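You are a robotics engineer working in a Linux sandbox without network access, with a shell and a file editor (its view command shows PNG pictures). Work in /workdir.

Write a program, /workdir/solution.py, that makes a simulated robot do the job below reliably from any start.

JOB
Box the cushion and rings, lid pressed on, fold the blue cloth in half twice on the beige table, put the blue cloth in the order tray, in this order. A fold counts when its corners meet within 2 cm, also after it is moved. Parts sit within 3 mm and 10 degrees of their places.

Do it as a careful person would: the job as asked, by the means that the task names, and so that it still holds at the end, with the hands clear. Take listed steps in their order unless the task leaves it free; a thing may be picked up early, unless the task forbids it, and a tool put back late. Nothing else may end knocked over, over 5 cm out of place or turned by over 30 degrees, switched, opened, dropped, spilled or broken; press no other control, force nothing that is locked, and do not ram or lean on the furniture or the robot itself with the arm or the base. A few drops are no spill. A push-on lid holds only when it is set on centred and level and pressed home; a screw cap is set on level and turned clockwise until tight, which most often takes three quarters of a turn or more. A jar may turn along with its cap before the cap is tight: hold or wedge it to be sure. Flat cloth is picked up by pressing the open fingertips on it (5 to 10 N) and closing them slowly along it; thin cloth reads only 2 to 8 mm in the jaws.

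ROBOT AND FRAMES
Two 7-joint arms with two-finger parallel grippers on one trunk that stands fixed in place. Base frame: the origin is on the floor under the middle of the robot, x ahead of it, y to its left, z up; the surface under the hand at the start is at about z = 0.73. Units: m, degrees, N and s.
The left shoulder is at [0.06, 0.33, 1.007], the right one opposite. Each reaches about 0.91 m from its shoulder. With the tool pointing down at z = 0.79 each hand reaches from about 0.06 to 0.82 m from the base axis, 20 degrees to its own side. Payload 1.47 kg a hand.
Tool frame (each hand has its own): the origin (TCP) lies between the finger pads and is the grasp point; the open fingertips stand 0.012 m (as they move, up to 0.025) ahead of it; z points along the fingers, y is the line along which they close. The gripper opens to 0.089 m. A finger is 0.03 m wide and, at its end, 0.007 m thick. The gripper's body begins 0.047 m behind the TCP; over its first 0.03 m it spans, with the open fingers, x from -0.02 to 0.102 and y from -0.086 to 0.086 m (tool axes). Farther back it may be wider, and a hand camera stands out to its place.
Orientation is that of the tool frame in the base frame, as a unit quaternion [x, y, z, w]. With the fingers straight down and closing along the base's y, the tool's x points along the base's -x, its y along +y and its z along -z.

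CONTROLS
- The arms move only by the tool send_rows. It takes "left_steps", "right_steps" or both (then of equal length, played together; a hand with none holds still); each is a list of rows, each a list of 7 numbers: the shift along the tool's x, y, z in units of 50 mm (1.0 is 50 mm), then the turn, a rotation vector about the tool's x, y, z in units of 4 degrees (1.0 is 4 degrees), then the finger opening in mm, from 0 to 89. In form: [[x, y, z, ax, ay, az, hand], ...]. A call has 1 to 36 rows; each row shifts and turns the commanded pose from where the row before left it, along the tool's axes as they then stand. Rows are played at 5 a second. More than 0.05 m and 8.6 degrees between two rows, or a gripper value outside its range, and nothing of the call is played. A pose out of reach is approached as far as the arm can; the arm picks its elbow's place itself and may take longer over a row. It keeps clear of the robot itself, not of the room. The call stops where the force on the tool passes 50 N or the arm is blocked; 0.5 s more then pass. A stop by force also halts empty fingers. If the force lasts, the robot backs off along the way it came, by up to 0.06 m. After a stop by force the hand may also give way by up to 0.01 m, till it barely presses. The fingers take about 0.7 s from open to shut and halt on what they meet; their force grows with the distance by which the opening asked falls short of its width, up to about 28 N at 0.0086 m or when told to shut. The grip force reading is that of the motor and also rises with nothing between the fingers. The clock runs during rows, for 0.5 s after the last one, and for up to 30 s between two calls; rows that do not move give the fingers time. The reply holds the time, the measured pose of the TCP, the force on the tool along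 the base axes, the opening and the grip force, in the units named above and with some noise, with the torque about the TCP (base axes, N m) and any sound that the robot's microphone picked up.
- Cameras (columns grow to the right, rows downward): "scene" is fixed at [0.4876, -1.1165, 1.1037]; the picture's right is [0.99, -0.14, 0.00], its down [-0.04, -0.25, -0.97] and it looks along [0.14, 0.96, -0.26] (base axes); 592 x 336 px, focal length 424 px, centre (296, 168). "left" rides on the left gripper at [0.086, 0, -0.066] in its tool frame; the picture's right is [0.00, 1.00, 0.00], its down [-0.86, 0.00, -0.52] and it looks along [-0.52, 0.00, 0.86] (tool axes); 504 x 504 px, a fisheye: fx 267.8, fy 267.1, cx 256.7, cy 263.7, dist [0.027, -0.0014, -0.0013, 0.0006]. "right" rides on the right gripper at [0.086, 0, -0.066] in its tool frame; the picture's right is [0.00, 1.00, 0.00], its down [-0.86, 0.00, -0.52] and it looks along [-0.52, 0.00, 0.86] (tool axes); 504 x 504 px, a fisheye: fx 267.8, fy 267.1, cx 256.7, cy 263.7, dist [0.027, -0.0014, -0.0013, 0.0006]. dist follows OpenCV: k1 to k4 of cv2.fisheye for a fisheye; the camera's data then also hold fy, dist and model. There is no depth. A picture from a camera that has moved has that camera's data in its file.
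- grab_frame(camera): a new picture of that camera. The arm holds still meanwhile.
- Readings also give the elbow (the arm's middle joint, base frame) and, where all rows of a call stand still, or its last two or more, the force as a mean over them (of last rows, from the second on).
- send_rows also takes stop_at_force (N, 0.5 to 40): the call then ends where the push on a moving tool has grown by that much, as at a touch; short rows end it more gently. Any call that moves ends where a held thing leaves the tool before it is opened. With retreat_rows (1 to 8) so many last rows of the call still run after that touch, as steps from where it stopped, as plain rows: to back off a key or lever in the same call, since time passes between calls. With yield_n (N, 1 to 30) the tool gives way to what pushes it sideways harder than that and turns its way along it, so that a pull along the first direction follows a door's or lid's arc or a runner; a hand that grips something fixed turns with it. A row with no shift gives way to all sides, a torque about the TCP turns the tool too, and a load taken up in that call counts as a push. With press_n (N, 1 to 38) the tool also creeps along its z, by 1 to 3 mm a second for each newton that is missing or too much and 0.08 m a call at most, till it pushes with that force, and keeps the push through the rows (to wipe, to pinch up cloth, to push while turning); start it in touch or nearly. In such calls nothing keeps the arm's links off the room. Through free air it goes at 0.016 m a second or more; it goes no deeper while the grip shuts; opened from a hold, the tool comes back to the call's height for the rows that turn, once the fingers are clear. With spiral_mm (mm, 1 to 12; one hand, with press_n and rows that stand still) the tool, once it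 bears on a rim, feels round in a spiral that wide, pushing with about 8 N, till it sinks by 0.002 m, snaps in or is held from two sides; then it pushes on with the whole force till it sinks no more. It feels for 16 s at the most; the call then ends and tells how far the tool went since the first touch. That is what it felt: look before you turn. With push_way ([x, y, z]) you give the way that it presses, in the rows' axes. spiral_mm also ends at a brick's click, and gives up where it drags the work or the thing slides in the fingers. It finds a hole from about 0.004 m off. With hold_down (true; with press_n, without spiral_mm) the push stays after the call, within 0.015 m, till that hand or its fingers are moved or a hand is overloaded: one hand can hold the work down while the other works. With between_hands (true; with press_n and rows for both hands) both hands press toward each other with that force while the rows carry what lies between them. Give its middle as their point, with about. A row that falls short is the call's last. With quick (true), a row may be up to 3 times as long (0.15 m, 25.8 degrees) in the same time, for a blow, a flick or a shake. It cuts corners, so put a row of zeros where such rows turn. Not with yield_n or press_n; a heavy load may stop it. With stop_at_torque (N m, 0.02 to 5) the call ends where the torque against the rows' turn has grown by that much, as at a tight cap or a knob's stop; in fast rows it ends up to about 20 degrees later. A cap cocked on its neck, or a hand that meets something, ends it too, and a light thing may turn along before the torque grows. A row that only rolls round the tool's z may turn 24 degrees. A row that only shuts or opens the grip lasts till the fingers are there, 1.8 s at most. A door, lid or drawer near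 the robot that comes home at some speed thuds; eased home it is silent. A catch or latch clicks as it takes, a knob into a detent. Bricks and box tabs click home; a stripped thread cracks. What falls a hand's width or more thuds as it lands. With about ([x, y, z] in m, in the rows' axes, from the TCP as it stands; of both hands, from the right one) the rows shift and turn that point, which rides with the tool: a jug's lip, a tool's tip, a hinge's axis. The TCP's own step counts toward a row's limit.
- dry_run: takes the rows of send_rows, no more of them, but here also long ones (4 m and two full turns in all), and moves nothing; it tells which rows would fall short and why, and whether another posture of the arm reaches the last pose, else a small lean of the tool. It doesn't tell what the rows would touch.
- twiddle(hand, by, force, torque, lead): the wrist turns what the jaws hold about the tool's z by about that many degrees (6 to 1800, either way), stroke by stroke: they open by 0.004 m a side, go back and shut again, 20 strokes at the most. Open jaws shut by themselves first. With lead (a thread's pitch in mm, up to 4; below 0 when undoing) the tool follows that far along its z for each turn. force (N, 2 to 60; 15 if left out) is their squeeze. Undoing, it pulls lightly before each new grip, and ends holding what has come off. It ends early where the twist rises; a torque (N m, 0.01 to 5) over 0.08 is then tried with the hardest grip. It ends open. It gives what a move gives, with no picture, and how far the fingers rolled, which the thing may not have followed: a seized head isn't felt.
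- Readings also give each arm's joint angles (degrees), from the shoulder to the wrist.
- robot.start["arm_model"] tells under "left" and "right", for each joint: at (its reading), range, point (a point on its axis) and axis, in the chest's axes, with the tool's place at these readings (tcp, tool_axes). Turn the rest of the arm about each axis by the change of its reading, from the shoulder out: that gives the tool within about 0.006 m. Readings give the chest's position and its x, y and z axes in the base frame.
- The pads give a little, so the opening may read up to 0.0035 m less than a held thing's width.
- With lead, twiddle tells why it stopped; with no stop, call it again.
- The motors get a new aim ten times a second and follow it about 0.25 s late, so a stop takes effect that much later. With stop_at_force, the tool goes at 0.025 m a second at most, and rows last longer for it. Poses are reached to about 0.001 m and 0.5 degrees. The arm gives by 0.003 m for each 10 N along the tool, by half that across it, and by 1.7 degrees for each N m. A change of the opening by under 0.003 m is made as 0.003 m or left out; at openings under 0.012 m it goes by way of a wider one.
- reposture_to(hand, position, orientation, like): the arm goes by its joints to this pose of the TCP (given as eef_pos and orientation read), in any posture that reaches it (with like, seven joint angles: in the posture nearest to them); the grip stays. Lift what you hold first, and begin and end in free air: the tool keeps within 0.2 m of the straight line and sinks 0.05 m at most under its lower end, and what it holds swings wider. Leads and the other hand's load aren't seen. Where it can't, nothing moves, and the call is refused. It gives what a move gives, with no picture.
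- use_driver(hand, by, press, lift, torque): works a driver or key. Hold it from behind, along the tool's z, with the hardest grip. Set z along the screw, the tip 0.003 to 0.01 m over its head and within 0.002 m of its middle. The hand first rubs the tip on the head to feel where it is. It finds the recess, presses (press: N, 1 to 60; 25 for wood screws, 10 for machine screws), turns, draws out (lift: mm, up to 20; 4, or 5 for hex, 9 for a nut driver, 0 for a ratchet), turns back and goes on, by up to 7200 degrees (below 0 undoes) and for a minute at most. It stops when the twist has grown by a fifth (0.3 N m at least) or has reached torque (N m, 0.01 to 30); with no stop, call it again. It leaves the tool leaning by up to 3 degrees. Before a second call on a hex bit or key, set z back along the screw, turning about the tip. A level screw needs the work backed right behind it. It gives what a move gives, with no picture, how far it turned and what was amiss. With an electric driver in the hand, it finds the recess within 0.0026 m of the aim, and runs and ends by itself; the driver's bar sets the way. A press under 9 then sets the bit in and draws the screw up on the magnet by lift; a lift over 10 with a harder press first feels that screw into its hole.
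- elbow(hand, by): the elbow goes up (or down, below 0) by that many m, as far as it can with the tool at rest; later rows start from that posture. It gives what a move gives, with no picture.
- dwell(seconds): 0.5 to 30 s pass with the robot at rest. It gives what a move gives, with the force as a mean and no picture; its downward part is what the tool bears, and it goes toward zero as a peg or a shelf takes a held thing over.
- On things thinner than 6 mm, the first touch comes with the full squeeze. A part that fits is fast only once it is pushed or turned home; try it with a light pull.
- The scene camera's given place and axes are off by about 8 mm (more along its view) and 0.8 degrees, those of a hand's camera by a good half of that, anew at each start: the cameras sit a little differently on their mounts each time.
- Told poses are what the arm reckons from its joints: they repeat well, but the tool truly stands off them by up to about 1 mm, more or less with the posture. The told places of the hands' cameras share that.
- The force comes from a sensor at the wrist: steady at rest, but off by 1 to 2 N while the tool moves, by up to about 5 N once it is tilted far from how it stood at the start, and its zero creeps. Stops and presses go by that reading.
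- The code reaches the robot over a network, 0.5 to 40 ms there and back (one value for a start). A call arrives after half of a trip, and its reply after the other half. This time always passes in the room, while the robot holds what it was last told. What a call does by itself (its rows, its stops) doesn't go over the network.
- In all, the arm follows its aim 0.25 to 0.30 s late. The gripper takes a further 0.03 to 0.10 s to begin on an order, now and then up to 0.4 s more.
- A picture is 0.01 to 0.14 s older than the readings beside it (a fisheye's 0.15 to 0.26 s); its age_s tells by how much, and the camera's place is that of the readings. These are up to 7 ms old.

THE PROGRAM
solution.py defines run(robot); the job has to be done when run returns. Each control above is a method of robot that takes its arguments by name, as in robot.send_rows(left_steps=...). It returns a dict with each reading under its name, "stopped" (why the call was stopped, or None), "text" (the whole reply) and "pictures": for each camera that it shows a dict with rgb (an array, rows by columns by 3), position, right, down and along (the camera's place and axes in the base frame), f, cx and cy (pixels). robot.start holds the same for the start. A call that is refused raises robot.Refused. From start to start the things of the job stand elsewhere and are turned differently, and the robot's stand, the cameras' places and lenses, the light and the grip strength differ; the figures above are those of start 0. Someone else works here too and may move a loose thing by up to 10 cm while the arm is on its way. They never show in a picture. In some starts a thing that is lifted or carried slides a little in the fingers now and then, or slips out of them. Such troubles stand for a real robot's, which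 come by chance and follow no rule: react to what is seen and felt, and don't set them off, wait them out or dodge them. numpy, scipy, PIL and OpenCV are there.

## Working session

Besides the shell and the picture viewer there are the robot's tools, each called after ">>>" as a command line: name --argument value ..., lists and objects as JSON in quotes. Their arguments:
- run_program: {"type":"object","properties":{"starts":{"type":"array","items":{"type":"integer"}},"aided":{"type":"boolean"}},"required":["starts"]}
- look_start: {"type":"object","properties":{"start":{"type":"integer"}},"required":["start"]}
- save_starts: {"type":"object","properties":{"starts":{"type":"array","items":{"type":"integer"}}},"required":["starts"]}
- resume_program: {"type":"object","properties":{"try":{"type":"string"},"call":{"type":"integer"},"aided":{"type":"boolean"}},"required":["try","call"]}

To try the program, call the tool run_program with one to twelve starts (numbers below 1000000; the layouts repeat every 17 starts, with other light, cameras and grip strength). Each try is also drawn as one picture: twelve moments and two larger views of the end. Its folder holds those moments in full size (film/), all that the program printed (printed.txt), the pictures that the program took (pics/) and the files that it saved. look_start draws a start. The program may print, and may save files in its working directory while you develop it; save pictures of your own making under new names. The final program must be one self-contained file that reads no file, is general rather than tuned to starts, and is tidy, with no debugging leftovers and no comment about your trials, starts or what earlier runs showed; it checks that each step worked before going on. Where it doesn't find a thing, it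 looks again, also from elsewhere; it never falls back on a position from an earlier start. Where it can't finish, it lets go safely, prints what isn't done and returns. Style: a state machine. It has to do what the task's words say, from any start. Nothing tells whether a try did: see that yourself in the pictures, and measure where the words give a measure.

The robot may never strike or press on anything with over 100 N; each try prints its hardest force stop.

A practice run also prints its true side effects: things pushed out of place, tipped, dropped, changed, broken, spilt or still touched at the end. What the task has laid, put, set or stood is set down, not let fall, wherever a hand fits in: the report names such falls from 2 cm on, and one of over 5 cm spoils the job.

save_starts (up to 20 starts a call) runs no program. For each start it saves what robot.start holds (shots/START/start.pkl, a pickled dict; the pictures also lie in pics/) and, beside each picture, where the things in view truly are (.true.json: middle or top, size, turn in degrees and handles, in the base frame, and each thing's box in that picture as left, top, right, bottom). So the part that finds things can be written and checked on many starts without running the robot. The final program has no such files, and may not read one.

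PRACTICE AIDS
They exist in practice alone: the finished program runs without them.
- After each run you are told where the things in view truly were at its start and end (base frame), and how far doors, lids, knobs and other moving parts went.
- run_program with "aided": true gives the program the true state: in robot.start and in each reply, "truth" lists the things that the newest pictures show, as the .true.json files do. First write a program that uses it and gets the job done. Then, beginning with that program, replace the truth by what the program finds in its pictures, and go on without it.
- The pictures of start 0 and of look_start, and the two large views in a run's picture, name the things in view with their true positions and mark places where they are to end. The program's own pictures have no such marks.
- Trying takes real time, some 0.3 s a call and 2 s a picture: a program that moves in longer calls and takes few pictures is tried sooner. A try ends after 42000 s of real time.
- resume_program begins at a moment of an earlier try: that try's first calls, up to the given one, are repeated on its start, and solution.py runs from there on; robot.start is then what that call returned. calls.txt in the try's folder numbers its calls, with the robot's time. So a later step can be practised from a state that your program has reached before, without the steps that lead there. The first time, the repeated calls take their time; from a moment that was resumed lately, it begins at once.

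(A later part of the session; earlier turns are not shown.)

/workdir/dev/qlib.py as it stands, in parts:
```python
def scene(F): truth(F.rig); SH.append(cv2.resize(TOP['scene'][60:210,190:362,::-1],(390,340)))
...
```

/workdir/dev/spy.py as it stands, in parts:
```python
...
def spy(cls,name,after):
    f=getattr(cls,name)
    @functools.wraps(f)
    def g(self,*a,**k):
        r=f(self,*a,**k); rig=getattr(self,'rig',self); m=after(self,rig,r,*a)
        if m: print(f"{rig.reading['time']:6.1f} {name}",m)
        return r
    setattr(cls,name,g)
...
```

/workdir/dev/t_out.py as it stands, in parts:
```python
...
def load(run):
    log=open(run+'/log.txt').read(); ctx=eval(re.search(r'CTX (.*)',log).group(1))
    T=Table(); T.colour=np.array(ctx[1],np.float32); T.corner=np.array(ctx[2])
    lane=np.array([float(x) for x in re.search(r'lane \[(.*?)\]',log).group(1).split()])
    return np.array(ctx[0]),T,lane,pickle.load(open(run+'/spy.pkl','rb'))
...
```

```bash
cd /workdir; cat dev/motion.py dev/job.py dev/cell.py
```

```text
import cv2
import numpy as np
from scipy import ndimage
from scipy.optimize import least_squares
from scipy.spatial.transform import Rotation
from scipy.stats import theilslopes

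# --------------------------------------------------------------------------
# Geometry
# --------------------------------------------------------------------------

UP = np.array([0.0, 0.0, 1.0])
TABLE_Z = 0.73
SHOULDER_Z = 1.007
SHOULDER = {"left": np.array([0.06, 0.33]), "right": np.array([0.06, -0.33])}


def rotation(vector):
    return Rotation.from_rotvec(vector).as_matrix()


def rotvec(matrix):
    return Rotation.from_matrix(matrix).as_rotvec()


def turn_z(degrees):
    return rotation(np.radians(degrees) * UP)


def unit(vector):
    vector = np.asarray(vector, float)
    return vector / (np.linalg.norm(vector) + 1e-12)


def heading(vector):
    return float(np.degrees(np.arctan2(vector[1], vector[0])))


def direction(degrees):
    return np.array([np.cos(np.radians(degrees)), np.sin(np.radians(degrees))])


def nearest_angle(angle, to, period=360.0):
    return angle + period * np.round((to - angle) / period)


def at(xy, z):
    return np.array([xy[0], xy[1], z], float)


def tip_reach(opening):
    """How far the fingertips stand ahead of the TCP at this opening (m)."""
    return float(np.interp(opening, [0.0, 0.02, 0.04, 0.055, 0.07, 0.089],
                           [0.0250, 0.0250, 0.0238, 0.0217, 0.0184, 0.012]))


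class Pose:
    """A tool pose: the TCP, the wrist's unwrapped yaw and a lean off the vertical.

    At yaw 180 the camera is on the side away from the robot and the wrist is
    in the middle of its range. The lean is a rotation vector in the base frame.
    """

    FLIP = np.diag([-1.0, 1.0, -1.0])

    def __init__(self, p, yaw, lean=(0.0, 0.0, 0.0)):
        self.p = np.array(p, float)
        self.yaw = float(yaw)
        self.lean = np.array(lean, float)

    @property
    def R(self):
        return rotation(self.lean) @ turn_z(self.yaw) @ self.FLIP

    @classmethod
    def of(cls, p, R, yaw_near):
        axis = np.cross(-UP, R[:, 2])
        lean = unit(axis) * np.arctan2(np.linalg.norm(axis), -R[2, 2])
        level = rotation(-lean) @ R @ cls.FLIP
        return cls(p, nearest_angle(heading(level[:, 0]), yaw_near), lean)

    def shifted(self, by):
        return Pose(self.p + by, self.yaw, self.lean)

    def at_height(self, z):
        return Pose(at(self.p, z), self.yaw, self.lean)

    def toward(self, other, share):
        return Pose(self.p + share * (other.p - self.p),
                    self.yaw + share * (other.yaw - self.yaw),
                    self.lean + share * (other.lean - self.lean))


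def mid_yaw(hand, xy):
    """The yaw at which this hand's wrist is in the middle of its range."""
    return 180.0 + heading(np.asarray(xy)[:2] - SHOULDER[hand])


def in_reach(hand, pose, farthest=0.635):
    """Whether the wrist would be neither too near the shoulder nor too far from it."""
    along = pose.R[:, 2]
    wrist = pose.p - 0.247 * along - at(SHOULDER[hand], SHOULDER_Z)
    wrist -= 0.076 * unit(wrist - (wrist @ along) * along)
    return 0.108 < np.linalg.norm(wrist) < farthest


# --------------------------------------------------------------------------
# Motion
# --------------------------------------------------------------------------

class Trouble(Exception):
    """A step did not work; the state machine decides what comes next."""


class Rig:
    """The two arms, driven by poses in the base frame."""

    def __init__(self, robot):
        self.robot = robot
        self.reading = robot.start
        self.short = False
        self.sounds = ""
        self.jaw = {hand: 0.0 if self.squeeze(hand) > 3 else min(89.0, 1000 * self.width(hand)) for hand in SHOULDER}

    def pose(self, hand):
        p = self.reading[hand + "_eef_pos"]
        R = Rotation.from_quat(self.reading[hand + "_orientation"]).as_matrix()
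        roll = self.reading[hand + "_joint angles"][6]
        return Pose.of(p, R, mid_yaw(hand, p) + (roll if hand == "left" else -roll))

    def width(self, hand):
        return self.reading[hand + "_grip_width"]

    def squeeze(self, hand):
        return self.reading[hand + "_grasp_force"]

    def force(self, hand):
        return np.array(self.reading.get(hand + "_mean force", self.reading[hand + "_contact_force"]))

    @property
    def stopped(self):
        return bool(self.reading["stopped"])

    def send(self, rows, **options):
        steps = {hand + "_steps": [[float(v) for v in row] for row in rows[hand]] for hand in rows}
        self.reading = self.robot.send_rows(**steps, **options)
        self.short = any("out of reach" in key for key in self.reading)
        self.sounds += str(self.reading.get("heard", ""))
        for hand in rows:
            self.jaw[hand] = rows[hand][-1][6]
        return not (self.stopped or self.short)

    def sample(self, paths, step, turn):
        """Cuts the hands' paths into poses that lie a row apart."""
        now = {hand: self.pose(hand) for hand in paths}
        poses = {hand: [] for hand in paths}
        for goals in zip(*paths.values()):
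            goals = dict(zip(paths, goals))
            count = 1
            for hand, goal in goals.items():
                angle = np.hypot(goal.yaw - now[hand].yaw,
                                 np.degrees(np.linalg.norm(goal.lean - now[hand].lean)))
                count = max(count, np.linalg.norm(goal.p - now[hand].p) / step, angle / turn)
            count = int(np.ceil(count))
            for hand, goal in goals.items():
                poses[hand] += [now[hand].toward(goal, (i + 1) / count) for i in range(count)]
            now = goals
        return poses

    def rows(self, hand, poses, jaw=None):
        jaw = self.jaw[hand] if jaw is None else jaw
        rows, last = [], self.pose(hand)
        for pose in poses:
            R = last.R
            rows.append([*(R.T @ (pose.p - last.p) / 0.05),
                         *(np.degrees(rotvec(R.T @ pose.R)) / 4), jaw])
            last = pose
        return rows

    def follow(self, paths, jaw=None, step=0.045, turn=8.0, rest=0, **options):
        """Plays a list of poses for each hand; False if it was stopped or fell short."""
        poses = self.sample(paths, step, turn)
        for hand in poses:
            poses[hand] += poses[hand][-1:] * rest
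        for first in range(0, len(next(iter(poses.values()))), 36):
            rows = {hand: self.rows(hand, poses[hand][first:first + 36], jaw) for hand in poses}
            if not self.send(rows, **options):
                return False
        return True

    def move(self, hand, *poses, **options):
        return self.follow({hand: list(poses)}, **options)

    def unwind(self, hand):
        """Brings an arm whose elbow has swung aside back upright; the hand has to be high up."""
        joints, now = self.reading[hand + "_joint angles"], self.pose(hand)
        if abs(joints[2]) < 50:
            return
        aim = heading(now.p[:2] - SHOULDER[hand]) * (1 if hand == "right" else -1)
        roll = (now.yaw - mid_yaw(hand, now.p)) * (1 if hand == "left" else -1)
        try:
            self.reading = self.robot.reposture_to(
                hand=hand, position=now.p.tolist(), orientation=Rotation.from_matrix(now.R).as_quat().tolist(),
                like=[aim, 0.0, 0.0, joints[3], 0.0, joints[5], float(np.clip(roll, -170, 170))])
        except self.robot.Refused:
            pass

    def lift_elbow(self, hand):
        """Brings the elbow back over the line from shoulder to hand if it has swung aside."""
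        elbow = np.array(self.reading[hand + "_elbow"])[:2] - SHOULDER[hand]
        if abs(elbow @ direction(heading(self.pose(hand).p[:2] - SHOULDER[hand]) + 90)) > 0.08:
            self.reading = self.robot.elbow(hand=hand, by=0.3)

    def set_jaws(self, hands, opening, rows=1, **options):
        """Takes the jaws of these hands to an opening (mm) in so many rows."""
        return self.send({hand: [[0, 0, 0, 0, 0, 0, value] for value in
                                 np.linspace(self.jaw[hand], opening, rows + 1)[1:]]
                          for hand in hands}, **options)

    def press(self, hands, force, rows, **options):
        """Pushes along the tools with this force for so many rows."""
        return self.send({hand: [[0, 0, 0, 0, 0, 0, self.jaw[hand]]] * rows for hand in hands},
                         press_n=force, **options)

    def shut(self, hand, opening=0.0):
        """Shuts the jaws towards an opening (mm), again if they stall with a weak grip."""
        for _ in range(3):
            self.set_jaws([hand], opening)
            if self.squeeze(hand) > 14 or 1000 * self.width(hand) < opening + 1:
                return
            self.set_jaws([hand], min(89.0, 1000 * self.width(hand) + 4))

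    def picture(self, camera):
        self.frame = self.robot.grab_frame(camera=camera)
        return self.frame["pictures"][camera]


# --------------------------------------------------------------------------
# The state machine
# --------------------------------------------------------------------------

class State:
    """A step, how often it may be begun, and what frees the hands and follows when it fails."""

    def __init__(self, step, tries, recover, after_trouble=None):
        self.step, self.tries, self.recover, self.after_trouble = step, tries, recover, after_trouble


class Job:
    def __init__(self, robot):
        self.robot, self.cell = robot, Cell(robot)
        self.boxing, self.folding = boxing, folding = Boxing(self.cell), Folding(self.cell)
        self.states = {
            "survey": State(boxing.survey, 3, boxing.free_hand),
            "set box": State(boxing.set_box, 8, boxing.free_hand),
            "calibrate": State(boxing.calibrate, 4, boxing.free_hand),
            "cushion": State(boxing.put_cushion, 8, boxing.free_hand),
            "ring": State(boxing.put_ring, 18, boxing.free_hand),
            "lid": State(boxing.put_lid, 8, boxing.free_hand),
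            "press": State(boxing.press_lid, 6, boxing.free_hand),
            "lane": State(folding.find_lane, 3, folding.free_hands),
            "size up": State(folding.size_up, 50, folding.free_hands),
            "draw out": State(folding.draw_out, 12, folding.free_hands, "size up"),
            "open": State(folding.open_out, 48, folding.free_right_hand),
            "turn out": State(folding.turn_out, 14, folding.free_hands, "size up"),
            "smooth": State(folding.smooth, 14, folding.free_hands, "size up"),
            "turn over": State(folding.turn_over, 8, folding.free_hands, "size up"),
            "first fold": State(folding.first_fold, 8, folding.free_hands, "size up"),
            "second fold": State(folding.second_fold, 8, folding.free_hands, "size up"),
            "deliver": State(folding.deliver, 8, folding.free_hands, "size up"),
            "inspect": State(folding.inspect, 8, folding.free_hands, "size up"),
        }

    def attempt(self, step):
        """Runs a step; gives what it returns, or None if it failed."""
        try:
            return step()
        except (Trouble, self.robot.Refused) as trouble:
            print(f"  trouble: {trouble}")
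            return None

    def run(self, name="survey"):
        while name != "done" and self.states[name].tries:
            state = self.states[name]
            state.tries -= 1
            print(name)
            following = self.attempt(state.step)
            if following is None:
                self.attempt(state.recover)
            name = following or state.after_trouble or name
        self.attempt(self.folding.free_hands)
        self.attempt(lambda: self.folding.withdraw(Cell.PARK))
        print("done" if name == "done" else f"not done: the step '{name}' and all that follows it")


def run(robot):
    Job(robot).run()


# --------------------------------------------------------------------------
# The work cell: the arms, their cameras and what stands fixed
# --------------------------------------------------------------------------

class Cell:
    TRAVEL_Z = TABLE_Z + 0.105
    PARK = {"left": Pose((0.40, 0.34, 1.03), 180), "right": Pose((0.42, -0.33, 1.03), 180)}

    def __init__(self, robot):
        self.rig = Rig(robot)
        self.mounts = {hand: np.zeros(6) for hand in SHOULDER}
        self.table = Table()
        self.board = None
        self.tray = None

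    def look(self, hand="right"):
        """A view from a hand's camera. The table's colour is known as the right one shows it."""
        return View(self.rig.picture(hand), self.mounts[hand], self.table,
                    self.table.colour if hand == "right" else None)

    def rise(self, hand):
        """Lifts an empty hand straight up to a safe height."""
        for _ in range(3):
            now = self.rig.pose(hand)
            if now.p[2] > self.TRAVEL_Z - 0.003 or self.rig.move(hand, now.at_height(self.TRAVEL_Z), step=0.02):
                return

    def travel(self, hand, goal, jaw=None):
        """Goes up to a safe height, across, and down to the goal."""
        now = self.rig.pose(hand)
        path = [now.at_height(self.TRAVEL_Z)] if now.p[2] < self.TRAVEL_Z - 0.003 else []
        path += [goal.at_height(self.TRAVEL_Z)] if goal.p[2] < self.TRAVEL_Z else []
        if not self.rig.move(hand, *path, goal, jaw=jaw, rest=2):
            raise Trouble(self.rig.reading["stopped"] or f"the {hand} hand cannot reach its place")

    def look_from(self, pose):
        self.travel("right", pose)
        return self.look()
```

```bash
cd /workdir; cat dev/qlib.py dev/q18.py dev/full.py dev/spy.py dev/spyc.py var.sh show.sh; cat dev/mkctx.py; ls runs/080_start57 | head -40; nproc; free -g
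```

```text
def scene(F): truth(F.rig); SH.append(cv2.resize(TOP['scene'][60:210,190:362,::-1],(390,340)))
def cam(F,h=None):
    if h: F.rig.picture(h)
    SH.append(cv2.resize(SPY['pics'][-1][2]['rgb'][110:420,80:435,::-1],(390,340)))
def top(F,half=0.195):
    _,h,pic=SPY['pics'][-1][:3]; v=View(pic,F.cell.mounts[h],F.cell.table); g=Grid(F.outline.centre,half,half/195); SH.append(g.warp(v,v.rgb,0.733)[365:25:-1,::-1,::-1].copy()[:340,:390])
def label(t): cv2.putText(SH[-1],str(t),(5,22),0,0.7,(0,255,255),2)
def sheet():
    while len(SH)%4 or not SH: SH.append(np.zeros((340,390,3),np.uint8))
    cv2.imwrite('sheet.png',np.vstack([np.hstack(SH[i:i+4]) for i in range(0,len(SH),4)]))
LAST['quiet']=True
def close(F,pair,z):
    try: F.sight(pair,z)
    except Trouble as e: print(e)
    for c in CLOSE[-len(pair):]:
        im=c['pic']['rgb'][130:400,100:410,::-1]; SH.append(cv2.convertScaleAbs(cv2.resize(im,(390,340)),alpha=150/im.mean())); label(c['hand'])
def handpic(F,h,t):
    F.rig.picture(h); im=SPY['pics'][-1][2]['rgb'][190:460,100:410,::-1]; SH.append(cv2.convertScaleAbs(cv2.resize(im,(390,340)),alpha=130/im.mean())); label(t)
_dr2=Folding.drop
def dr2(self,*a):
    H=list(self.held); print('slant',[round(np.degrees(np.linalg.norm(self.rig.pose(h).lean))) for h in H])
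    if LAST['state']!='deliver': handpic(self,H[0],'landed')
    _dr2(self,*a)
    if LAST['state']!='deliver': handpic(self,H[0],'dropped')
Folding.drop=dr2
def run(robot):
    job=restore(robot); F=job.folding; rig=F.rig
    try:
        F.outline=F.observe(); F.first_fold()
        F.outline=F.observe(); Q=Quad(F.outline); close(F,{"left":Q.corner(3),"right":Q.corner(0)},0.736); F.second_fold()
        F.outline=F.observe(); close(F,{"right":Quad(F.outline).corner(0)},0.738); top(F,0.12)
        F.deliver()
        try: F.inspect()
        finally: top(F,0.15)
    except Trouble as e: print('TROUBLE',e)
    finally: sheet(); finish()
def capped(job,minutes):
    def wrap(st):
        f=st.step
        def g():
            if time.time()-T0>60*minutes:
                for s in job.states.values(): s.tries=0
                raise Trouble('time cap')
            print(f"{job.cell.rig.reading['time']:6.1f} begin"); return f()
        st.step=g
    for st in job.states.values(): wrap(st)
def extras(job):
    F=job.folding; su=job.states['size up'].step; ins=job.states['inspect'].step
    def size_up():
        n=su()
        if n=='deliver':
            LAST['state']='square'
            try: F.sight({'right':Quad(F.outline).corner(0)},TABLE_Z+0.008)
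            except Trouble: pass
            LAST['state']=''
        return n
    def inspect():
        try: return ins()
        finally:
            if F.outline.found:
                Q=Quad(F.outline); way=nearest_angle(F.cell.tray.yaw+45,110,90); LAST['state']='tray'
                try: F.sight({'left':Q.corner(np.argmin(Q.corners@direction(way)))},TABLE_Z+0.012)
                except Trouble: pass
                LAST['state']=''
    job.states['size up'].step=size_up; job.states['inspect'].step=inspect
def run(robot):
    sys.stdout=open('log.txt','w',1)
    job=Job(robot); extras(job); capped(job,45)
    try: job.run()
    finally: finish()


# ---- debugging (development only) ----
import sys, time, pickle, functools
T0=time.time(); SPY={'pics':[]}
NAMES={'box':'ring box','lid':'ring box lid','cushion':'ring cushion','ring':'copper ring'}
def thing(r,name): return [t for t in (r.get('truth') or []) if t['name']==name]
def vs(rig,b):
    if b is None: return 'None'
    T=thing(getattr(rig,'frame',{}),NAMES[b.shape.name]); s=f'{b.shape.name} {b.p.round(4)} yaw {b.yaw:.1f} tilt {b.tilt:.1f} sup {b.support:.2f}'
    if T:
        t=min(T,key=lambda t:np.linalg.norm(t['centre']-b.p)); s+=f" err {((b.p-t['centre'])*1000).round(1)} {(b.yaw-t['yaw']+90)%180-90:.1f} truetilt {t['tilt']}"
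    return s
def spy(cls,name,after):
    f=getattr(cls,name)
    @functools.wraps(f)
    def g(self,*a,**k):
        r=f(self,*a,**k); rig=getattr(self,'rig',self); m=after(self,rig,r,*a)
        if m: print(f"{rig.reading['time']:6.1f} {name}",m)
        return r
    setattr(cls,name,g)
def _send(s,rig,r,*a):
    R=rig.reading; x={k:v for k,v in R.items() if 'as much as was asked' not in str(v) and not k.startswith(('left_','right_','chest','left joints','right joints','stops so')) and k not in('time','stopped','text','pictures','truth')}
    st=R['stopped'] if R['stopped'] and 'as much as was asked' not in R['stopped'] else ''
    return f'{x} {st}' if x or st else None
spy(Rig,'send',_send)
def _pic(s,rig,r,*a):
    SPY['pics'].append((rig.reading['time'],a[0],r,rig.frame.get('truth'),{k:v for k,v in rig.reading.items() if k not in('pictures','truth','text')}))
spy(Rig,'picture',_pic)
spy(Rig,'shut',lambda s,rig,r,h,*a:f"w {rig.width(h)} F {rig.reading[h+'_grasp_force']}")
spy(Boxing,'measure',lambda s,rig,r,*a:vs(rig,r))
spy(Boxing,'see_held',lambda s,rig,r,*a:vs(rig,r)+f" inhand {(rig.pose('right').R.T@(r.p-rig.pose('right').p)*1000).round(1)} was {(a[0].p*1000).round(1)}")
spy(Boxing,'find_box',lambda s,rig,r,*a:vs(rig,s.box))
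spy(Boxing,'sink',lambda s,rig,r,*a:f"short {r*1000:.1f} off {((rig.pose('right').p-a[0].p)[:2]*1000).round(1)} stop {rig.stopped}")
spy(Boxing,'enter_by_corner',lambda s,rig,r,*a:f"stop {rig.stopped} F {rig.force('right')}")
spy(Boxing,'empty_pockets',lambda s,rig,r,*a:str(r))
spy(Boxing,'free_place',lambda s,rig,r,*a:str(r))
spy(Boxing,'calibrate',lambda s,rig,r,*a:f'{(s.cell.mounts["right"][:3]*1000).round(1)} {np.degrees(s.cell.mounts["right"][3:]).round(2)}')
TOP={'n':0,'im':None}; SH=[]; LAST={'state':'','ey':0,'order':None}
mm=lambda v:(np.asarray(v)*1000).round().astype(int).tolist()
def cloth_of(r):
    t=thing(r,'blue cloth'); return t[0] if t else None
def truth(rig):
    if not rig.robot.start.get('truth'): return None
    fr=rig.robot.grab_frame(camera='scene'); TOP['scene']=fr['pictures']['scene']['rgb']; t=cloth_of(fr); return np.array(t['own_corners']) if t else None
def tpx(q): return (int((q[1]-TOP['c'][1])*1000+260),int((q[0]-TOP['c'][0])*1000+240))
def tsave(): cv2.imwrite(f"top{TOP['n']:02d}.png",TOP['im'])
def _obs(s,rig,o,*a):
    _,cam,pic=SPY['pics'][-1][:3]
    v=View(pic,s.cell.mounts[cam],s.cell.table)
    TOP['c']=c=s.lane+(0.16,0) if cam=='right' else s.cell.tray.middle; g=Grid(c,0.26,0.001)
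    im=g.warp(v,v.rgb,0.732)[20:500,:,::-1].copy(); TOP['im']=im; TOP['n']+=1
    if not o.found: tsave(); return 'not found'
    t=cloth_of(rig.frame); m=f'top{TOP["n"]} cover {o.cover:.2f}'; Q=Quad(o)
    if t:
        C=np.array(t['own_corners'])
        for i,q in enumerate(C): cv2.circle(im,tpx(q),2,(0,0,255),-1); cv2.putText(im,str(i),(tpx(q)[0]+4,tpx(q)[1]),0,0.6,(0,255,255),2)
        if Q.flaw<0.03: m+=f" true {mm(np.linalg.norm(C-np.roll(C,1,0),axis=1))}"
    if Q.flaw<0.03: m+=f" quad {mm(Q.sides)} flaw {Q.flaw*1000:.0f}"
    cv2.putText(im,f"{TOP['n']} f{s.folds}",(5,20),0,0.8,(0,255,255),2); tsave()
    return m
spy(Folding,'observe',_obs)
REC=[]
def rec(rig,tag,show=True):
    st=LAST['state']
    if st not in ('first_fold','second_fold','deliver'): return
    C=truth(rig)
    if C is None: return
    if tag=='before':
        LAST['C0']=C; o=np.argsort(C[:,0 if st=='first_fold' else 1])
        if st=='first_fold': LAST['pairs']=list(zip(sorted(o[:2],key=lambda i:C[i,1]),sorted(o[2:],key=lambda i:C[i,1])))
        elif st=='second_fold' or not LAST.get('order'):
            r=sorted(o[:2],key=lambda i:C[i,2]); LAST['order']=[r[0],r[1]]+sorted(o[2:],key=lambda i:(i-r[0])%2)
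        if st!='first_fold': LAST['pairs']=[(LAST['order'][0],k) for k in LAST['order'][1:]]
    P=LAST['pairs']; m=' '.join(','.join(map(str,mm(C[b]-C[a]))) for a,b in P)
    if st!='deliver': m+=' slid '+' '.join(','.join(map(str,mm((C-LAST['C0'])[a,:2]))) for a in sorted({a for a,b in P}))
    if st!='first_fold' and (tag in('ironed','let_go') or st=='deliver'): m+=f" XY {mm(max(np.linalg.norm((a-b)[:2]) for a in C for b in C))} 3D {mm(max(np.linalg.norm(a-b) for a in C for b in C))}"
    REC.append(dict(t=rig.reading['time'],state=st,tag=tag,C=C,pairs=P,tips={h:rig.pose(h).p+0.025*rig.pose(h).R[:,2] for h in SHOULDER}))
    if show: print(f"{rig.reading['time']:6.1f}   {st[:6]} {tag:8} {m}")
def _state(n):
    f=getattr(Folding,n)
    def g(self):
        LAST['state']=n; LAST['ey']=0
        try: return f(self)
        finally:
            LAST['state']=''
            if LAST['ey']>self.cell.tray.middle[1]+0.08: print(f"   elbow y up to {LAST['ey']:.3f}")
    setattr(Folding,n,g)
for _n in ('size_up','draw_out','open_out','turn_out','smooth','turn_over','first_fold','second_fold','deliver'):
    if hasattr(Folding,_n): _state(_n)
_snd=Rig.send
def snd(self,rows,**o):
    r=_snd(self,rows,**o); LAST['ey']=max(LAST['ey'],self.reading['left_elbow'][1]); return r
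Rig.send=snd
_pinch=Folding.pinch
def pinch(self,places,yaws,*a,**k):
    for h,xy in places.items():
        d=direction(yaws[h]+90)*0.02; cv2.line(TOP['im'],tpx(xy-d),tpx(xy+d),(0,255,0),2); cv2.putText(TOP['im'],h[0],tpx(xy+0.012),0,0.6,(0,255,0),2)
    tsave(); rec(self.rig,'before',LAST['state']=='deliver')
    try:
        _pinch(self,places,yaws,*a,**k); rec(self.rig,'pinched',LAST['state']!='first_fold')
    finally: print(f"{self.rig.reading['time']:6.1f} pinch",*[f"{h[0]} {self.rig.width(h)*1000:.1f}mm {self.rig.squeeze(h):.0f}N" for h in places])
Folding.pinch=pinch
_iron=Folding.iron
def iron(self,*a,**k):
    _iron(self,*a,**k); rec(self.rig,'ironed')
Folding.iron=iron
_lo=Folding.lift_off
def lo(self,*a,**k):
    rec(self.rig,'stroked',LAST.get('verbose')); _lo(self,*a,**k)
Folding.lift_off=lo
_dr=Folding.drop
def dr(self,*a):
    rec(self.rig,'landed',LAST['state']=='deliver'); _dr(self,*a); rec(self.rig,'dropped')
Folding.drop=dr
_lg=Folding.let_go
def lg(self,*a,**k):
    rec(self.rig,'laid'); _lg(self,*a,**k); rec(self.rig,'let_go')
Folding.let_go=lg
_cc=close_corner; CLOSE=[]
def close_corner(view,guess,outward,z):
    r=_cc(view,guess,outward,z); t,h,pic,T,_=SPY['pics'][-1]; c=cloth_of({'truth':T}); C=np.array(c['own_corners']) if c else None
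    CLOSE.append(dict(t=t,hand=h,pic=pic,C=C,guess=guess,outward=outward,z=z,r=r,p=view.p,R=view.R,state=LAST['state']))
    if LAST.get('quiet'): return r
    if r is None: print(f'{t:6.1f} sight {h} none')
    elif C is not None: print(f'{t:6.1f} sight {h}',*[','.join(map(str,mm(r-q[:2]))) for q in C[np.argsort(C[:,2])] if np.linalg.norm(r-q[:2])<0.04])
    return r
_cal=Folding.calibrate
def cal(self,*a):
    LAST['quiet']=True
    try: _cal(self,*a); m=self.cell.mounts['left']; print('left mount',(m[:3]*1000).round(1),np.degrees(m[3:]).round(2))
    finally: LAST['quiet']=False
Folding.calibrate=cal
def _lane(s,rig,r,*a):
    cell=s.cell; t=[x for x in thing(rig.frame,'order tray')]; T=cell.tray
    print('CTX',repr((cell.mounts['right'].tolist(),cell.table.colour.tolist(),cell.table.corner.tolist(),(cell.board.middle.tolist(),*(2*cell.board.half).tolist(),cell.board.yaw))))
    SPY['picsA']=SPY['pics']; SPY['pics']=SPY['pics'][-1:]
    return f"lane {s.lane.round(3)} tray {T.middle.round(3)} {T.half.round(3)} {T.yaw%90:.1f}"+(f" true {t[0].get('top',t[0].get('centre'))} {t[0]['yaw']%90}" if t else '')
spy(Folding,'find_lane',_lane)
_insp=Folding.inspect
def insp(self):
    try:
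        LAST['state']='deliver'; rec(self.rig,'final'); LAST['state']=''
        return _insp(self)
    finally: print(f"{self.rig.reading['time']:6.1f} inspect",_obs(self,self.rig,self.outline),f"in tray {self.cell.tray.distance(self.outline.rim).max():.3f}" if self.outline.found else '')
Folding.inspect=insp
def finish():
    print('END',round(time.time()-T0)); pickle.dump(SPY['pics'],open('spy.pkl','wb')); pickle.dump(REC,open('rec.pkl','wb')); pickle.dump(CLOSE,open('close.pkl','wb')); pickle.dump(SPY.get('picsA',[]),open('spya.pkl','wb')); sys.stdout=sys.__stdout__
#!/bin/bash
echo "VAR=$1" > /workdir/dev/var.py; shift; /workdir/build.sh spy.py spyc.py ctx.py var.py "$@"
#!/bin/bash
cd /workdir; date; F=""; for n in "$@"; do tail -q -n +3 runs/${n}_start*/log.txt | grep -v "^END" | cut -c8-; python3 an1.py $n | tail -n +2 | cut -c10-; F="$F $(ls runs/${n}_*/sheet.png)"; done; rm -f v/a.png; python3 mont.py v/a.png 1 ${S:-0.8} $F
import glob,re,json,numpy as np
D={}
for r in sorted(glob.glob('/workdir/runs/*/log.txt')):
    log=open(r).read(); m=re.search(r'CTX (.*)',log); l=re.search(r'lane \[(.*?)\] tray \[(.*?)\] \[(.*?)\] (\S+)',log)
    j=glob.glob(r[:-7]+'pics/000_scene.json')
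    if m and l and j and ('left mount' in log or tuple(np.round(json.load(open(j[0]))['position'],3).tolist()) not in D):
        f=lambda s:[float(x) for x in s.split()]
        D[tuple(np.round(json.load(open(j[0]))['position'],3).tolist())]=(eval(m.group(1)),f(l.group(1)),f(l.group(2)),f(l.group(3)),float(l.group(4)),(lambda k:[*np.array(f(k.group(1)))/1000,*np.radians(f(k.group(2)))] if k else None)(re.search(r'left mount \[(.*?)\] \[(.*?)\]',log)))
open('/workdir/dev/ctx.py','w').write('CTX='+repr(D)+'''
def restore(robot):
    sys.stdout=open('log.txt','w',1)
    job=Job(robot); cell,F=job.cell,job.folding
    p=np.array(robot.grab_frame(camera='scene')['pictures']['scene']['position'])
    c,lane,tm,th,ty,lm=CTX[min(CTX,key=lambda k:np.linalg.norm(p-k))]
    cell.mounts['right']=np.array(c[0]); cell.table.colour=np.array(c[1],np.float32); cell.table.corner=np.array(c[2]); cell.board=Patch(*c[3])
    cell.tray=Patch(tm,2*th[0],2*th[1],ty); F.lane=np.array([max(c[2][0]+0.08,0.33),lane[1]])
    print('CTX',repr(c)); print(f'lane {F.lane} tray {np.array(tm)} {np.array(th)} {ty}')
    if lm and robot.start['time']>0: cell.mounts['left']=np.array(lm); F.calibrated=True
    return job
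''')
print(len(D))
calls.txt
close.pkl
film
film.png
log.txt
pics
printed.txt
rec.pkl
solution.py
spy.pkl
spya.pkl
top01.png
top02.png
top03.png
top04.png
top05.png
top06.png
top07.png
top08.png
top09.png
top10.png
top11.png
top12.png
top13.png
top14.png
top15.png
top16.png
top17.png
top18.png
top19.png
2
               total        used        free      shared  buff/cache   available
Mem:               3           0           3           0           0           3
Swap:              0           0           0
```

```bash
cd /workdir; cat dev/camera.py dev/outline.py
```

```text
# --------------------------------------------------------------------------
# Cameras and colours
# --------------------------------------------------------------------------

class View:
    """A picture from a hand camera, with the camera's mounting error taken out.

    The error is a shift (m) and a rotation vector, both in the camera's axes.
    Colours are taken against the table's: level is the log of the brightness,
    green that of green over red, and blue that of blue over green.
    """

    def __init__(self, picture, mount, table, colour=None):
        self.table = table
        self.rgb = np.ascontiguousarray(picture["rgb"])
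        self.told_p = np.array(picture["position"], float)
        u, _, vt = np.linalg.svd(np.stack([picture[k] for k in ("right", "down", "along")], 1))
        self.told_R = u @ vt
        self.focal = np.array([picture["f"], picture.get("fy", picture["f"])], float)
        self.centre = np.array([picture["cx"], picture["cy"]], float)
        self.dist = np.array(picture["dist"], float)
        self.remount(mount)
        self.white = self.table_colour()
        if colour is not None:
            self.white = colour * self.white[1] / colour[1]
        self.colour = self.rgb.astype(np.float32) / self.white
        logs = np.log(cv2.GaussianBlur(self.colour, (0, 0), 0.8) + 0.025)
        self.level = logs[..., 1]
        self.green = logs[..., 1] - logs[..., 0]
        self.blue = logs[..., 2] - logs[..., 1]

    def table_colour(self):
        """The bare table's colour: that of the brighter part of what lies under the camera."""
        pixels = Grid(self.p, 0.2, 0.004).warp(self, self.rgb, TABLE_Z).reshape(-1, 3).astype(np.float32)
        return np.median(pixels[pixels.sum(1) >= np.percentile(pixels.sum(1), 70)], axis=0) + 1

    def remount(self, mount):
        self.p = self.told_p + self.told_R @ mount[:3]
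        self.R = self.told_R @ rotation(mount[3:])

    def bend(self, angle):
        k, square = self.dist, angle * angle
        return angle * (1 + square * (k[0] + square * (k[1] + square * (k[2] + square * k[3]))))

    def project(self, points):
        local = (np.asarray(points) - self.p) @ self.R
        radius = np.hypot(local[..., 0], local[..., 1]) + 1e-12
        scale = self.bend(np.arctan2(radius, local[..., 2])) / radius
        return self.centre + self.focal * local[..., :2] * scale[..., None]

    def rays(self, pixels):
        flat = (np.asarray(pixels, float) - self.centre) / self.focal
        radius = np.linalg.norm(flat, axis=-1) + 1e-12
        angle = radius.copy()
        for _ in range(6):
            angle += radius - self.bend(angle)
        local = np.concatenate([flat * (np.sin(angle) / radius)[..., None], np.cos(angle)[..., None]], -1)
        return local @ self.R.T

    def on_plane(self, pixels, z):
        rays = self.rays(pixels)
        return self.p + rays * ((z - self.p[2]) / np.minimum(rays[..., 2], -1e-3))[..., None]

    def sample(self, image, pixels):
        pixels = np.asarray(pixels, np.float32)
        return cv2.remap(image, pixels[..., 0], pixels[..., 1], cv2.INTER_LINEAR)


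class Grid:
    """A square raster on a level plane: rows run along x, columns along y."""

    def __init__(self, centre, half, cell):
        self.cell = cell
        self.size = int(round(2 * half / cell))
        self.origin = np.asarray(centre, float)[:2] - half

    def points(self, z):
        steps = np.arange(self.size) * self.cell
        return np.stack(np.broadcast_arrays(self.origin[0] + steps[:, None], self.origin[1] + steps[None, :], z), -1)

    def to_xy(self, pixels):
        return self.origin + np.asarray(pixels, float)[..., ::-1] * self.cell

    def to_pixels(self, xy):
        return ((np.asarray(xy, float)[..., :2] - self.origin) / self.cell)[..., ::-1]

    def warp(self, view, image, z):
        return view.sample(image, view.project(self.points(z)))

    def shown(self, view, z):
        return self.warp(view, np.ones_like(view.level), z) > 0.99


def flatten(eye, points, z):
    """Where points appear on a level plane, seen from the eye."""
    return eye[:2] + (points[..., :2] - eye[:2]) * ((z - eye[2]) / (points[..., 2] - eye[2]))[..., None]


def blobs(mask):
    labels, count = ndimage.label(mask)
    return [labels == k + 1 for k in range(count)]


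def largest(mask):
    labels, count = ndimage.label(mask)
    return labels == 1 + np.argmax(np.bincount(labels.ravel())[1:]) if count else mask


def bare_table(view, grid):
    """Where the view shows a top of the table's or the board's colour."""
    level, green, blue = (grid.warp(view, image, TABLE_Z) for image in (view.level, view.green, view.blue))
    like = (np.abs(green) < 0.09) & (np.abs(blue - 0.02) < 0.14) & (level > -1.2) & grid.shown(view, TABLE_Z)
    return largest(ndimage.binary_opening(like, iterations=max(1, int(0.005 / grid.cell))))


class Table:
    """The table's colour, and its near and right edges as far as views from high up have shown them."""

    def __init__(self):
        self.colour = None
        self.corner = np.full(2, np.inf)

    def extend(self, view):
        if self.colour is None:
            self.colour = view.white
        grid = Grid(view.p, 0.36, 0.002)
        level, green, blue = (grid.warp(view, image, TABLE_Z) for image in (view.level, view.green, view.blue))
        plain = (np.abs(green) < 0.06) & (np.abs(blue) < 0.08) & (level > -0.6)
        plain = largest(ndimage.binary_opening(plain & grid.shown(view, TABLE_Z), iterations=3))
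        if not plain.any():
            return
        for axis in (0, 1):
            count = plain.sum(1 - axis)
            begins = ndimage.median_filter(count, 9) > 0.3 * count.max()
            self.corner[axis] = min(self.corner[axis], grid.origin[axis] + grid.cell * np.argmax(begins))

    def depth(self, xy):
        """How far points lie inside these edges."""
        return (np.asarray(xy)[..., :2] - self.corner).min(-1)


def on_table(view, grid, z):
    """Where the grid has the table for its background."""
    return view.table.depth(flatten(view.p, grid.points(z), TABLE_Z)) > 0.008


# --------------------------------------------------------------------------
# The cloth's outline
# --------------------------------------------------------------------------

CLOTH_SIDE = 0.30


def cloth_pixels(view):
    return ((view.blue > 0.21) & (view.green > 0.06) & (view.blue > 0.6 * view.green)).astype(np.float32)


class Leg:
    """The straight stretch of an outline that begins at a vertex."""

    def __init__(self, rim):
        away = np.maximum.accumulate(np.linalg.norm(rim - rim[0], axis=1))
        self.length = 0.05
        for _ in range(4):
            points = rim[(away > 0.008) & (away < max(self.length - 0.008, 0.025))]
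            self.origin = points.mean(0)
            self.way = np.linalg.svd(points - self.origin, full_matrices=False)[2][0]
            self.way *= np.sign(self.way @ (self.origin - rim[0]))
            off = np.abs((rim - self.origin) @ [-self.way[1], self.way[0]])
            self.length = away[np.argmax((off > 0.006) & (away > 0.015))]


class Corner:
    """A vertex of the outline, with the straight legs on both its sides."""

    def __init__(self, rim, index):
        rim = np.roll(rim, -index, 0)
        self.p = rim[0]
        self.legs = first, second = Leg(rim), Leg(np.roll(rim[::-1], 1, 0))
        self.inward = unit(first.way + second.way)
        self.angle = (heading(second.way) - heading(first.way)) % 360
        self.sharp = False
        if 55 < self.angle < 125:
            share = np.linalg.solve(np.stack([first.way, -second.way], 1), second.origin - first.origin)[0]
            meet = first.origin + share * first.way
            away = np.linalg.norm(rim - meet, axis=1)
            self.sharp = away.min() < np.interp(min(first.length, second.length), [0.06, 0.14], [0.009, 0.02])
            if self.sharp:
                self.p = meet if away.min() < 0.009 else rim[np.argmin(away)]

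    @property
    def clean(self):
        """Whether it looks like one of the cloth's own corners, lying flat."""
        return self.sharp and abs(self.angle - 90) < 13 and min(leg.length for leg in self.legs) > 0.05


class Outline:
    """The cloth as seen from above. Its rim and its corners run anticlockwise."""

    def __init__(self, view, around):
        grid, z = Grid(around, 0.4, 0.001), TABLE_Z + 0.002
        mask = (grid.warp(view, cloth_pixels(view), z) > 0.5) & (view.table.depth(grid.points(z)) > -0.015)
        mask = ndimage.binary_fill_holes(largest(ndimage.binary_opening(mask, iterations=2)))
        self.cover = mask.sum() * grid.cell ** 2 / CLOTH_SIDE ** 2
        self.found = self.cover > 0.06
        if not self.found:
            return
        contour = max(cv2.findContours(mask.astype(np.uint8), cv2.RETR_EXTERNAL, cv2.CHAIN_APPROX_NONE)[0], key=len)
        self.rim = grid.to_xy(contour[:, 0])
        self.inside = grid.to_xy(np.argwhere(mask)[::3, ::-1])
        self.centre = self.inside.mean(0)
        vertices = grid.to_xy(cv2.approxPolyDP(contour, 0.004 / grid.cell, True)[:, 0])
        corners = [Corner(self.rim, np.argmin(np.linalg.norm(self.rim - p, axis=1))) for p in vertices]
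        self.corners = [corner for corner in corners if corner.angle < 150]

    def inward(self, point, radius=0.045):
        near = self.inside[np.linalg.norm(self.inside - point, axis=1) < radius]
        return unit((near.mean(0) if len(near) else self.centre) - point)

    def farthest(self, point):
        return self.rim[np.argmax(np.linalg.norm(self.rim - point, axis=1))]

    def hems(self):
        """Pairs of clean corners with a straight side of the cloth's length between them."""
        clean = [corner for corner in self.corners if corner.clean]
        return [(a, b) for a in clean for b in clean
                if abs(np.linalg.norm(b.p - a.p) - CLOTH_SIDE) < 0.035 and a.legs[0].way @ unit(b.p - a.p) > 0.98
                and b.legs[1].way @ unit(a.p - b.p) > 0.98]


class Quad:
    """Four straight sides fitted to an outline, anticlockwise from the near right corner.

    Its flaw is the greatest distance between it and the outline.
    """

    def __init__(self, outline):
        rim = outline.rim
        yaw = nearest_angle(long_side(rim)[3], 0, 90)
        marks = [np.argmax(rim @ direction(yaw + turn)) for turn in (225, 315, 45, 135)]
        normals, offsets = [], []
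        for k in range(4):
            side = np.roll(rim, -marks[k], 0)[:max(8, (marks[(k + 1) % 4] - marks[k]) % len(rim))]
            side = side[len(side) // 12:len(side) - len(side) // 12]
            normals.append(np.linalg.svd(side - side.mean(0), full_matrices=False)[2][1])
            offsets.append(normals[-1] @ side.mean(0))
        self.corners = np.array([np.linalg.lstsq([normals[k - 1], normals[k]], [offsets[k - 1], offsets[k]],
                                                 rcond=None)[0] for k in range(4)])
        ends = np.roll(self.corners, -1, 0)
        self.middles, self.sides = (self.corners + ends) / 2, np.linalg.norm(ends - self.corners, axis=1)
        apart = np.linalg.norm(np.linspace(self.corners, ends, 120).reshape(-1, 1, 2) - rim[::2], axis=2)
        self.flaw = max(apart.min(0).max(), apart.min(1).max())

    def corner(self, k):
        """A corner and its outward heading."""
        return self.corners[k], heading(sum(unit(self.corners[k] - self.corners[(k + step) % 4]) for step in (1, 3)))

    def measures(self, length, width, within, flaw=0.015):
        """Whether it is a rectangle of this size, length along x and width along y."""
        return self.flaw < flaw and np.abs(self.sides - (length, width, length, width)).max() < within


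def close_corner(view, guess, outward, z):
    """Where two edges of the cloth meet near a guess, in a view from close by; None if they do not show."""
    cell, axes = 0.0005, np.array([direction(outward - 45), direction(outward + 45)])
    steps = np.arange(-0.09, 0.05, cell)
    points = guess + steps[:, None, None] * axes[0] + steps[None, :, None] * axes[1]
    mask = view.sample(cloth_pixels(view), view.project(np.insert(points, 2, z, axis=2))) > 0.5
    mask = largest(ndimage.binary_opening(mask, iterations=2))
    cells = np.argwhere(mask)
    tip = cells[np.argmax(cells.sum(1))] if len(cells) else np.zeros(2, int)
    if tip.min() < 0.04 / cell or tip.max() > len(steps) - 4:
        return None
    slopes, offsets = [], []
    for image, end in ((mask, tip[1]), (mask.T, tip[0])):
        along = np.arange(max(0, end - round(0.055 / cell)), end - round(0.008 / cell))
        edge = len(steps) - 0.5 - np.argmax(image[::-1, along], axis=0)
        slope = theilslopes(edge, along)[0]
        offset = np.median(edge - slope * along)
        if abs(slope) > 0.4 or np.median(np.abs(edge - slope * along - offset)) > 0.002 / cell:
            return None
        slopes.append(slope)
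        offsets.append(offset)
    return guess + (steps[0] + cell * np.linalg.solve([[1, -slopes[0]], [-slopes[1], 1]], offsets)) @ axes


def mount_from_point(views, sightings, z):
    """The mounting error that makes a camera's sightings of one point agree."""
    pixels = [view.project(at(xy, z)) for view, xy in zip(views, sightings)]
    doubt = spread(4, 4, 4, 0.5, 0.5, 0.5)

    def misses(trial):
        for view in views:
            view.remount(trial * doubt)
        places = np.array([view.on_plane(pixel, z)[:2] for view, pixel in zip(views, pixels)])
        return np.concatenate([(places - places.mean(0)).ravel() / 0.0007, trial])

    return least_squares(misses, np.zeros(6)).x * doubt
```

```bash
cd /workdir; cat > held.py <<'E'
import pickle,sys,cv2,numpy as np
out=[]
for r in sys.argv[2:]:
    P=pickle.load(open(f'runs/{r}/spy.pkl','rb'))
    n=0
    for t,h,pic,T,R in P:
        w=R[h+'_grip_width'] if h!='scene' else 1
        if h=='left' and w<0.013 and R['left_eef_pos'][2]>0.82 and R['left_eef_pos'][2]<0.87:
            yaw=np.degrees(np.arctan2(pic['right'][1],pic['right'][0]))
            f2=abs(abs(yaw)-90)<30
            if f2!=(sys.argv[1]=='2') or n>=1: continue
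            n+=1
            im=pic['rgb'][200:470,110:410,::-1]; im=cv2.convertScaleAbs(cv2.resize(im,(390,350),interpolation=cv2.INTER_CUBIC),alpha=130/im.mean())
            cv2.putText(im,f"{r[-2:]} w{w*1000:.1f} t{t:.0f}",(5,22),0,0.7,(0,255,255),2); out.append(im)
while len(out)%4: out.append(np.zeros_like(out[0]))
cv2.imwrite('v/a.png',np.vstack([np.hstack(out[i:i+4]) for i in range(0,len(out),4)]))
E
rm -f v/a.png; python3 held.py 2 $(ls runs | grep ^080)
```

```text
(no output)
```

View /workdir/v/a.png

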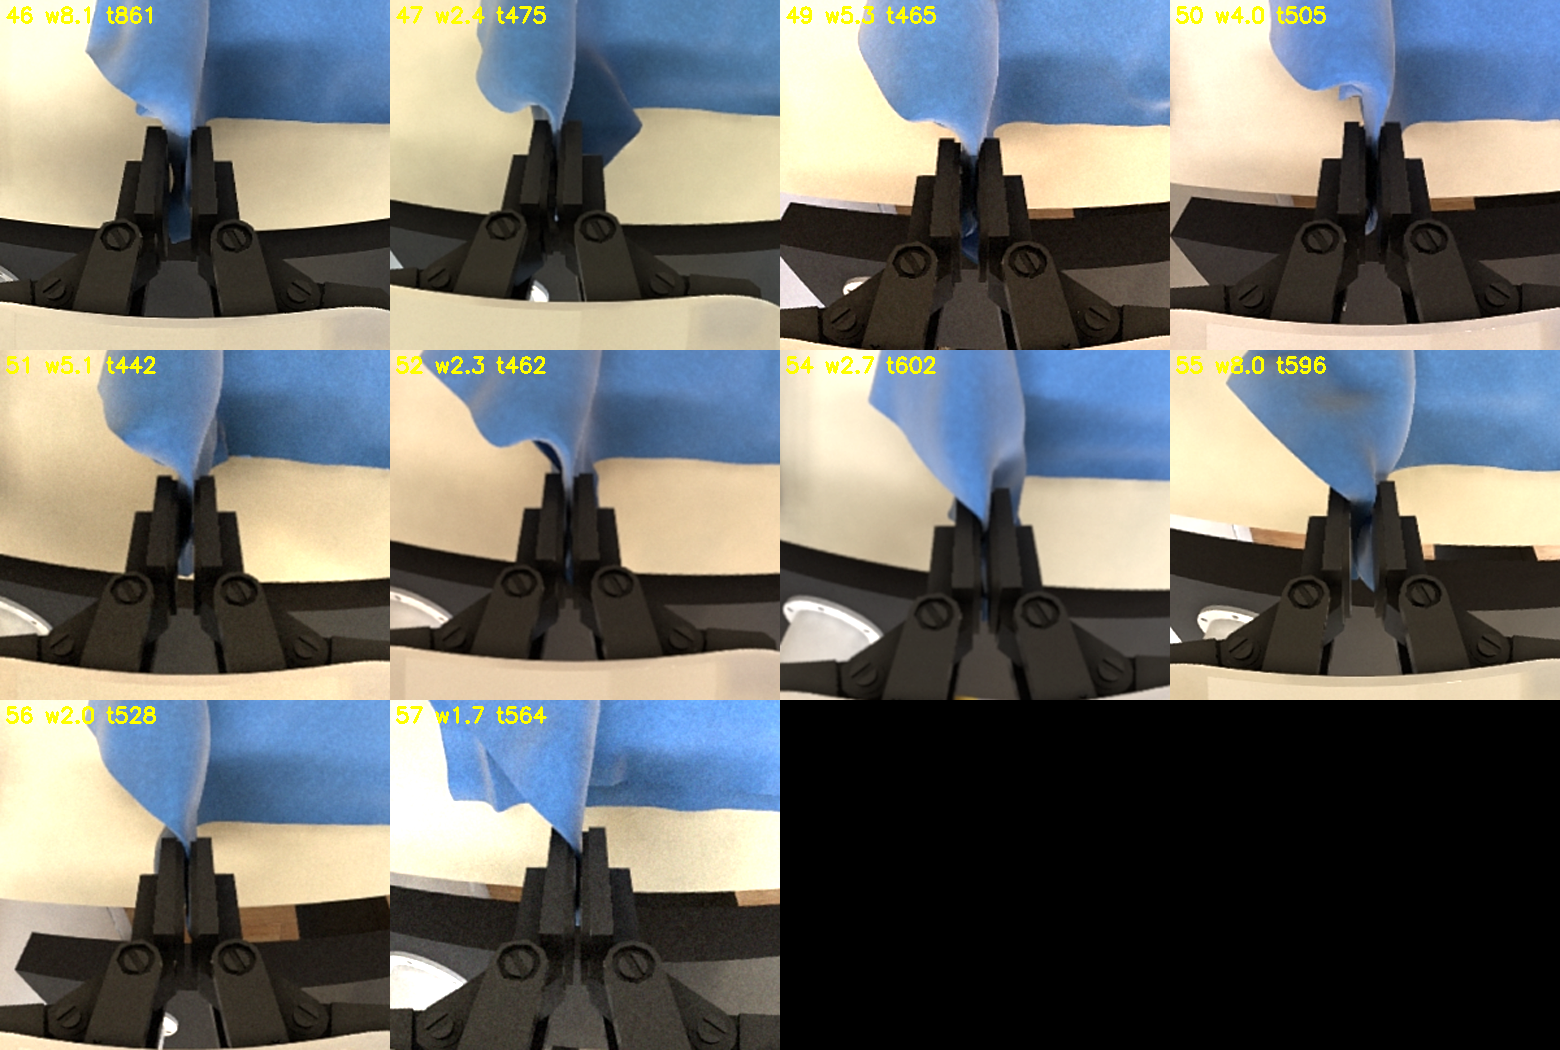

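```bash
cd /workdir; rm -f v/a.png; python3 - <<'E'
import cv2,numpy as np,glob,json,pickle
ims=[cv2.imread(glob.glob(f'shots/{n}/pics/*scene.png')[0]) for n in (0,1,2,4)]
ims=[cv2.resize(i,None,fx=1.3,fy=1.3) for i in ims]
cv2.imwrite('v/a.png',np.vstack([np.hstack(ims[:2]),np.hstack(ims[2:])]))
s=pickle.load(open('shots/0/start.pkl','rb'))
for h in ('left',):
    m=s['arm_model'][h]
    print(type(m), m if len(str(m))<2500 else str(m)[:2500])
E
grep -h "^CTX" runs/080*/log.txt runs/069*/log.txt | python3 -c "
import sys,numpy as np
for l in sys.stdin:
    c=eval(l[4:]); print(np.round(c[2],2), np.round(c[3][0],2), round(c[3][3]))" | paste - <(grep -h " lane \[" runs/080*/log.txt runs/069*/log.txt | sed 's/.*lane \[/[/; s/true.*//')
```

```text
<class 'dict'> {'at': [28.76, -3.58, 2.46, 109.46, 0.15, 74.09, -148.88], 'range': [[-175.0, 175.0], [-116.0, 118.0], [-175.0, 175.0], [-3.0, 181.0], [-175.0, 175.0], [-95.0, 178.0], [-175.0, 175.0]], 'point': [[0.06, 0.33, 0.0], [0.06, 0.33, 0.0], [0.044, 0.3388, 0.2924], [0.0888, 0.3116, 0.2957], [0.3887, 0.13, 0.2765], [0.3887, 0.13, 0.2765], [0.4537, 0.0906, 0.1795]], 'axis': [[0.0, 0.0, -1.0], [0.4811, 0.8767, 0.0], [0.0547, -0.03, -0.9981], [0.5182, 0.8553, 0.0027], [-0.8229, 0.4978, 0.2738], [0.5176, 0.8556, 0.0001], [-0.0003, 0.0, 1.0]], 'slides': [False, False, False, False, False, False, False], 'tcp': [0.4538, 0.0906, 0.0297], 'tool_axes': [[-1.0, 0.0008, -0.0003], [0.0008, 1.0, 0.0], [0.0003, 0.0, -1.0]]}
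[ 0.2  -0.56] [ 0.36 -0.34] 86	[ 0.33  -0.066] tray [0.415 0.271] [0.118 0.117] 64.0 
[ 0.2  -0.36] [ 0.36 -0.17] -89	[0.33  0.164] tray [0.411 0.538] [0.119 0.117] 68.2 
[ 0.25 -0.41] [ 0.42 -0.2 ] 90	[0.33  0.149] tray [0.433 0.504] [0.122 0.12 ] 0.0 
[ 0.25 -0.41] [ 0.41 -0.18] -86	[0.334 0.155] tray [0.444 0.492] [0.119 0.118] 4.3 
[ 0.2  -0.52] [ 0.37 -0.29] 90	[0.33 0.02] tray [0.43  0.353] [0.119 0.118] 77.2 
[ 0.2  -0.47] [ 0.37 -0.26] -87	[0.33  0.082] tray [0.417 0.443] [0.118 0.117] 16.3 
[ 0.2  -0.42] [ 0.38 -0.16] -76	[0.33  0.125] tray [0.376 0.444] [0.122 0.12 ] 80.3 
[ 0.24 -0.41] [ 0.41 -0.19] 90	[0.33  0.135] tray [0.427 0.497] [0.119 0.119] 73.1 
[ 0.31 -0.41] [ 0.5  -0.18] 83	[0.387 0.146] tray [0.533 0.476] [0.12  0.119] 4.7 
[ 0.24 -0.47] [ 0.38 -0.25] -85	[0.33  0.064] tray [0.449 0.421] [0.122 0.122] 57.9 
[ 0.2  -0.51] [ 0.37 -0.29] 90	[0.33  0.022] tray [0.436 0.354] [0.118 0.117] 77.4 
[ 0.2  -0.47] [ 0.36 -0.25] -87	[0.33 0.08] tray [0.42  0.433] [0.117 0.116] 16.5 
[ 0.3  -0.37] [ 0.51 -0.16] -87	[0.383 0.165] tray [0.476 0.527] [0.121 0.12 ] 63.8 
[ 0.2  -0.41] [ 0.38 -0.15] -76	[0.33  0.129] tray [0.382 0.451] [0.124 0.123] 80.5 
[ 0.25 -0.4 ] [ 0.42 -0.2 ] 90	[0.33  0.135] tray [0.43  0.498] [0.122 0.122] 73.3 
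[ 0.3  -0.41] [ 0.49 -0.19] 83	[0.382 0.144] tray [0.539 0.475] [0.122 0.121] 4.3 
[ 0.25 -0.46] [ 0.38 -0.24] -86	[0.331 0.069] tray [0.436 0.418] [0.118 0.118] 58.0 
[ 0.25 -0.41] [ 0.38 -0.22] -84	[0.332 0.128] tray [0.441 0.497] [0.122 0.121] 75.4 
[ 0.3  -0.41] [ 0.51 -0.15] -86	[0.377 0.103] tray [0.539 0.442] [0.122 0.122] 66.9 
[ 0.21 -0.41] [ 0.37 -0.2 ] 87	[0.33  0.139] tray [0.388 0.489] [0.12 0.12] 85.9 
```

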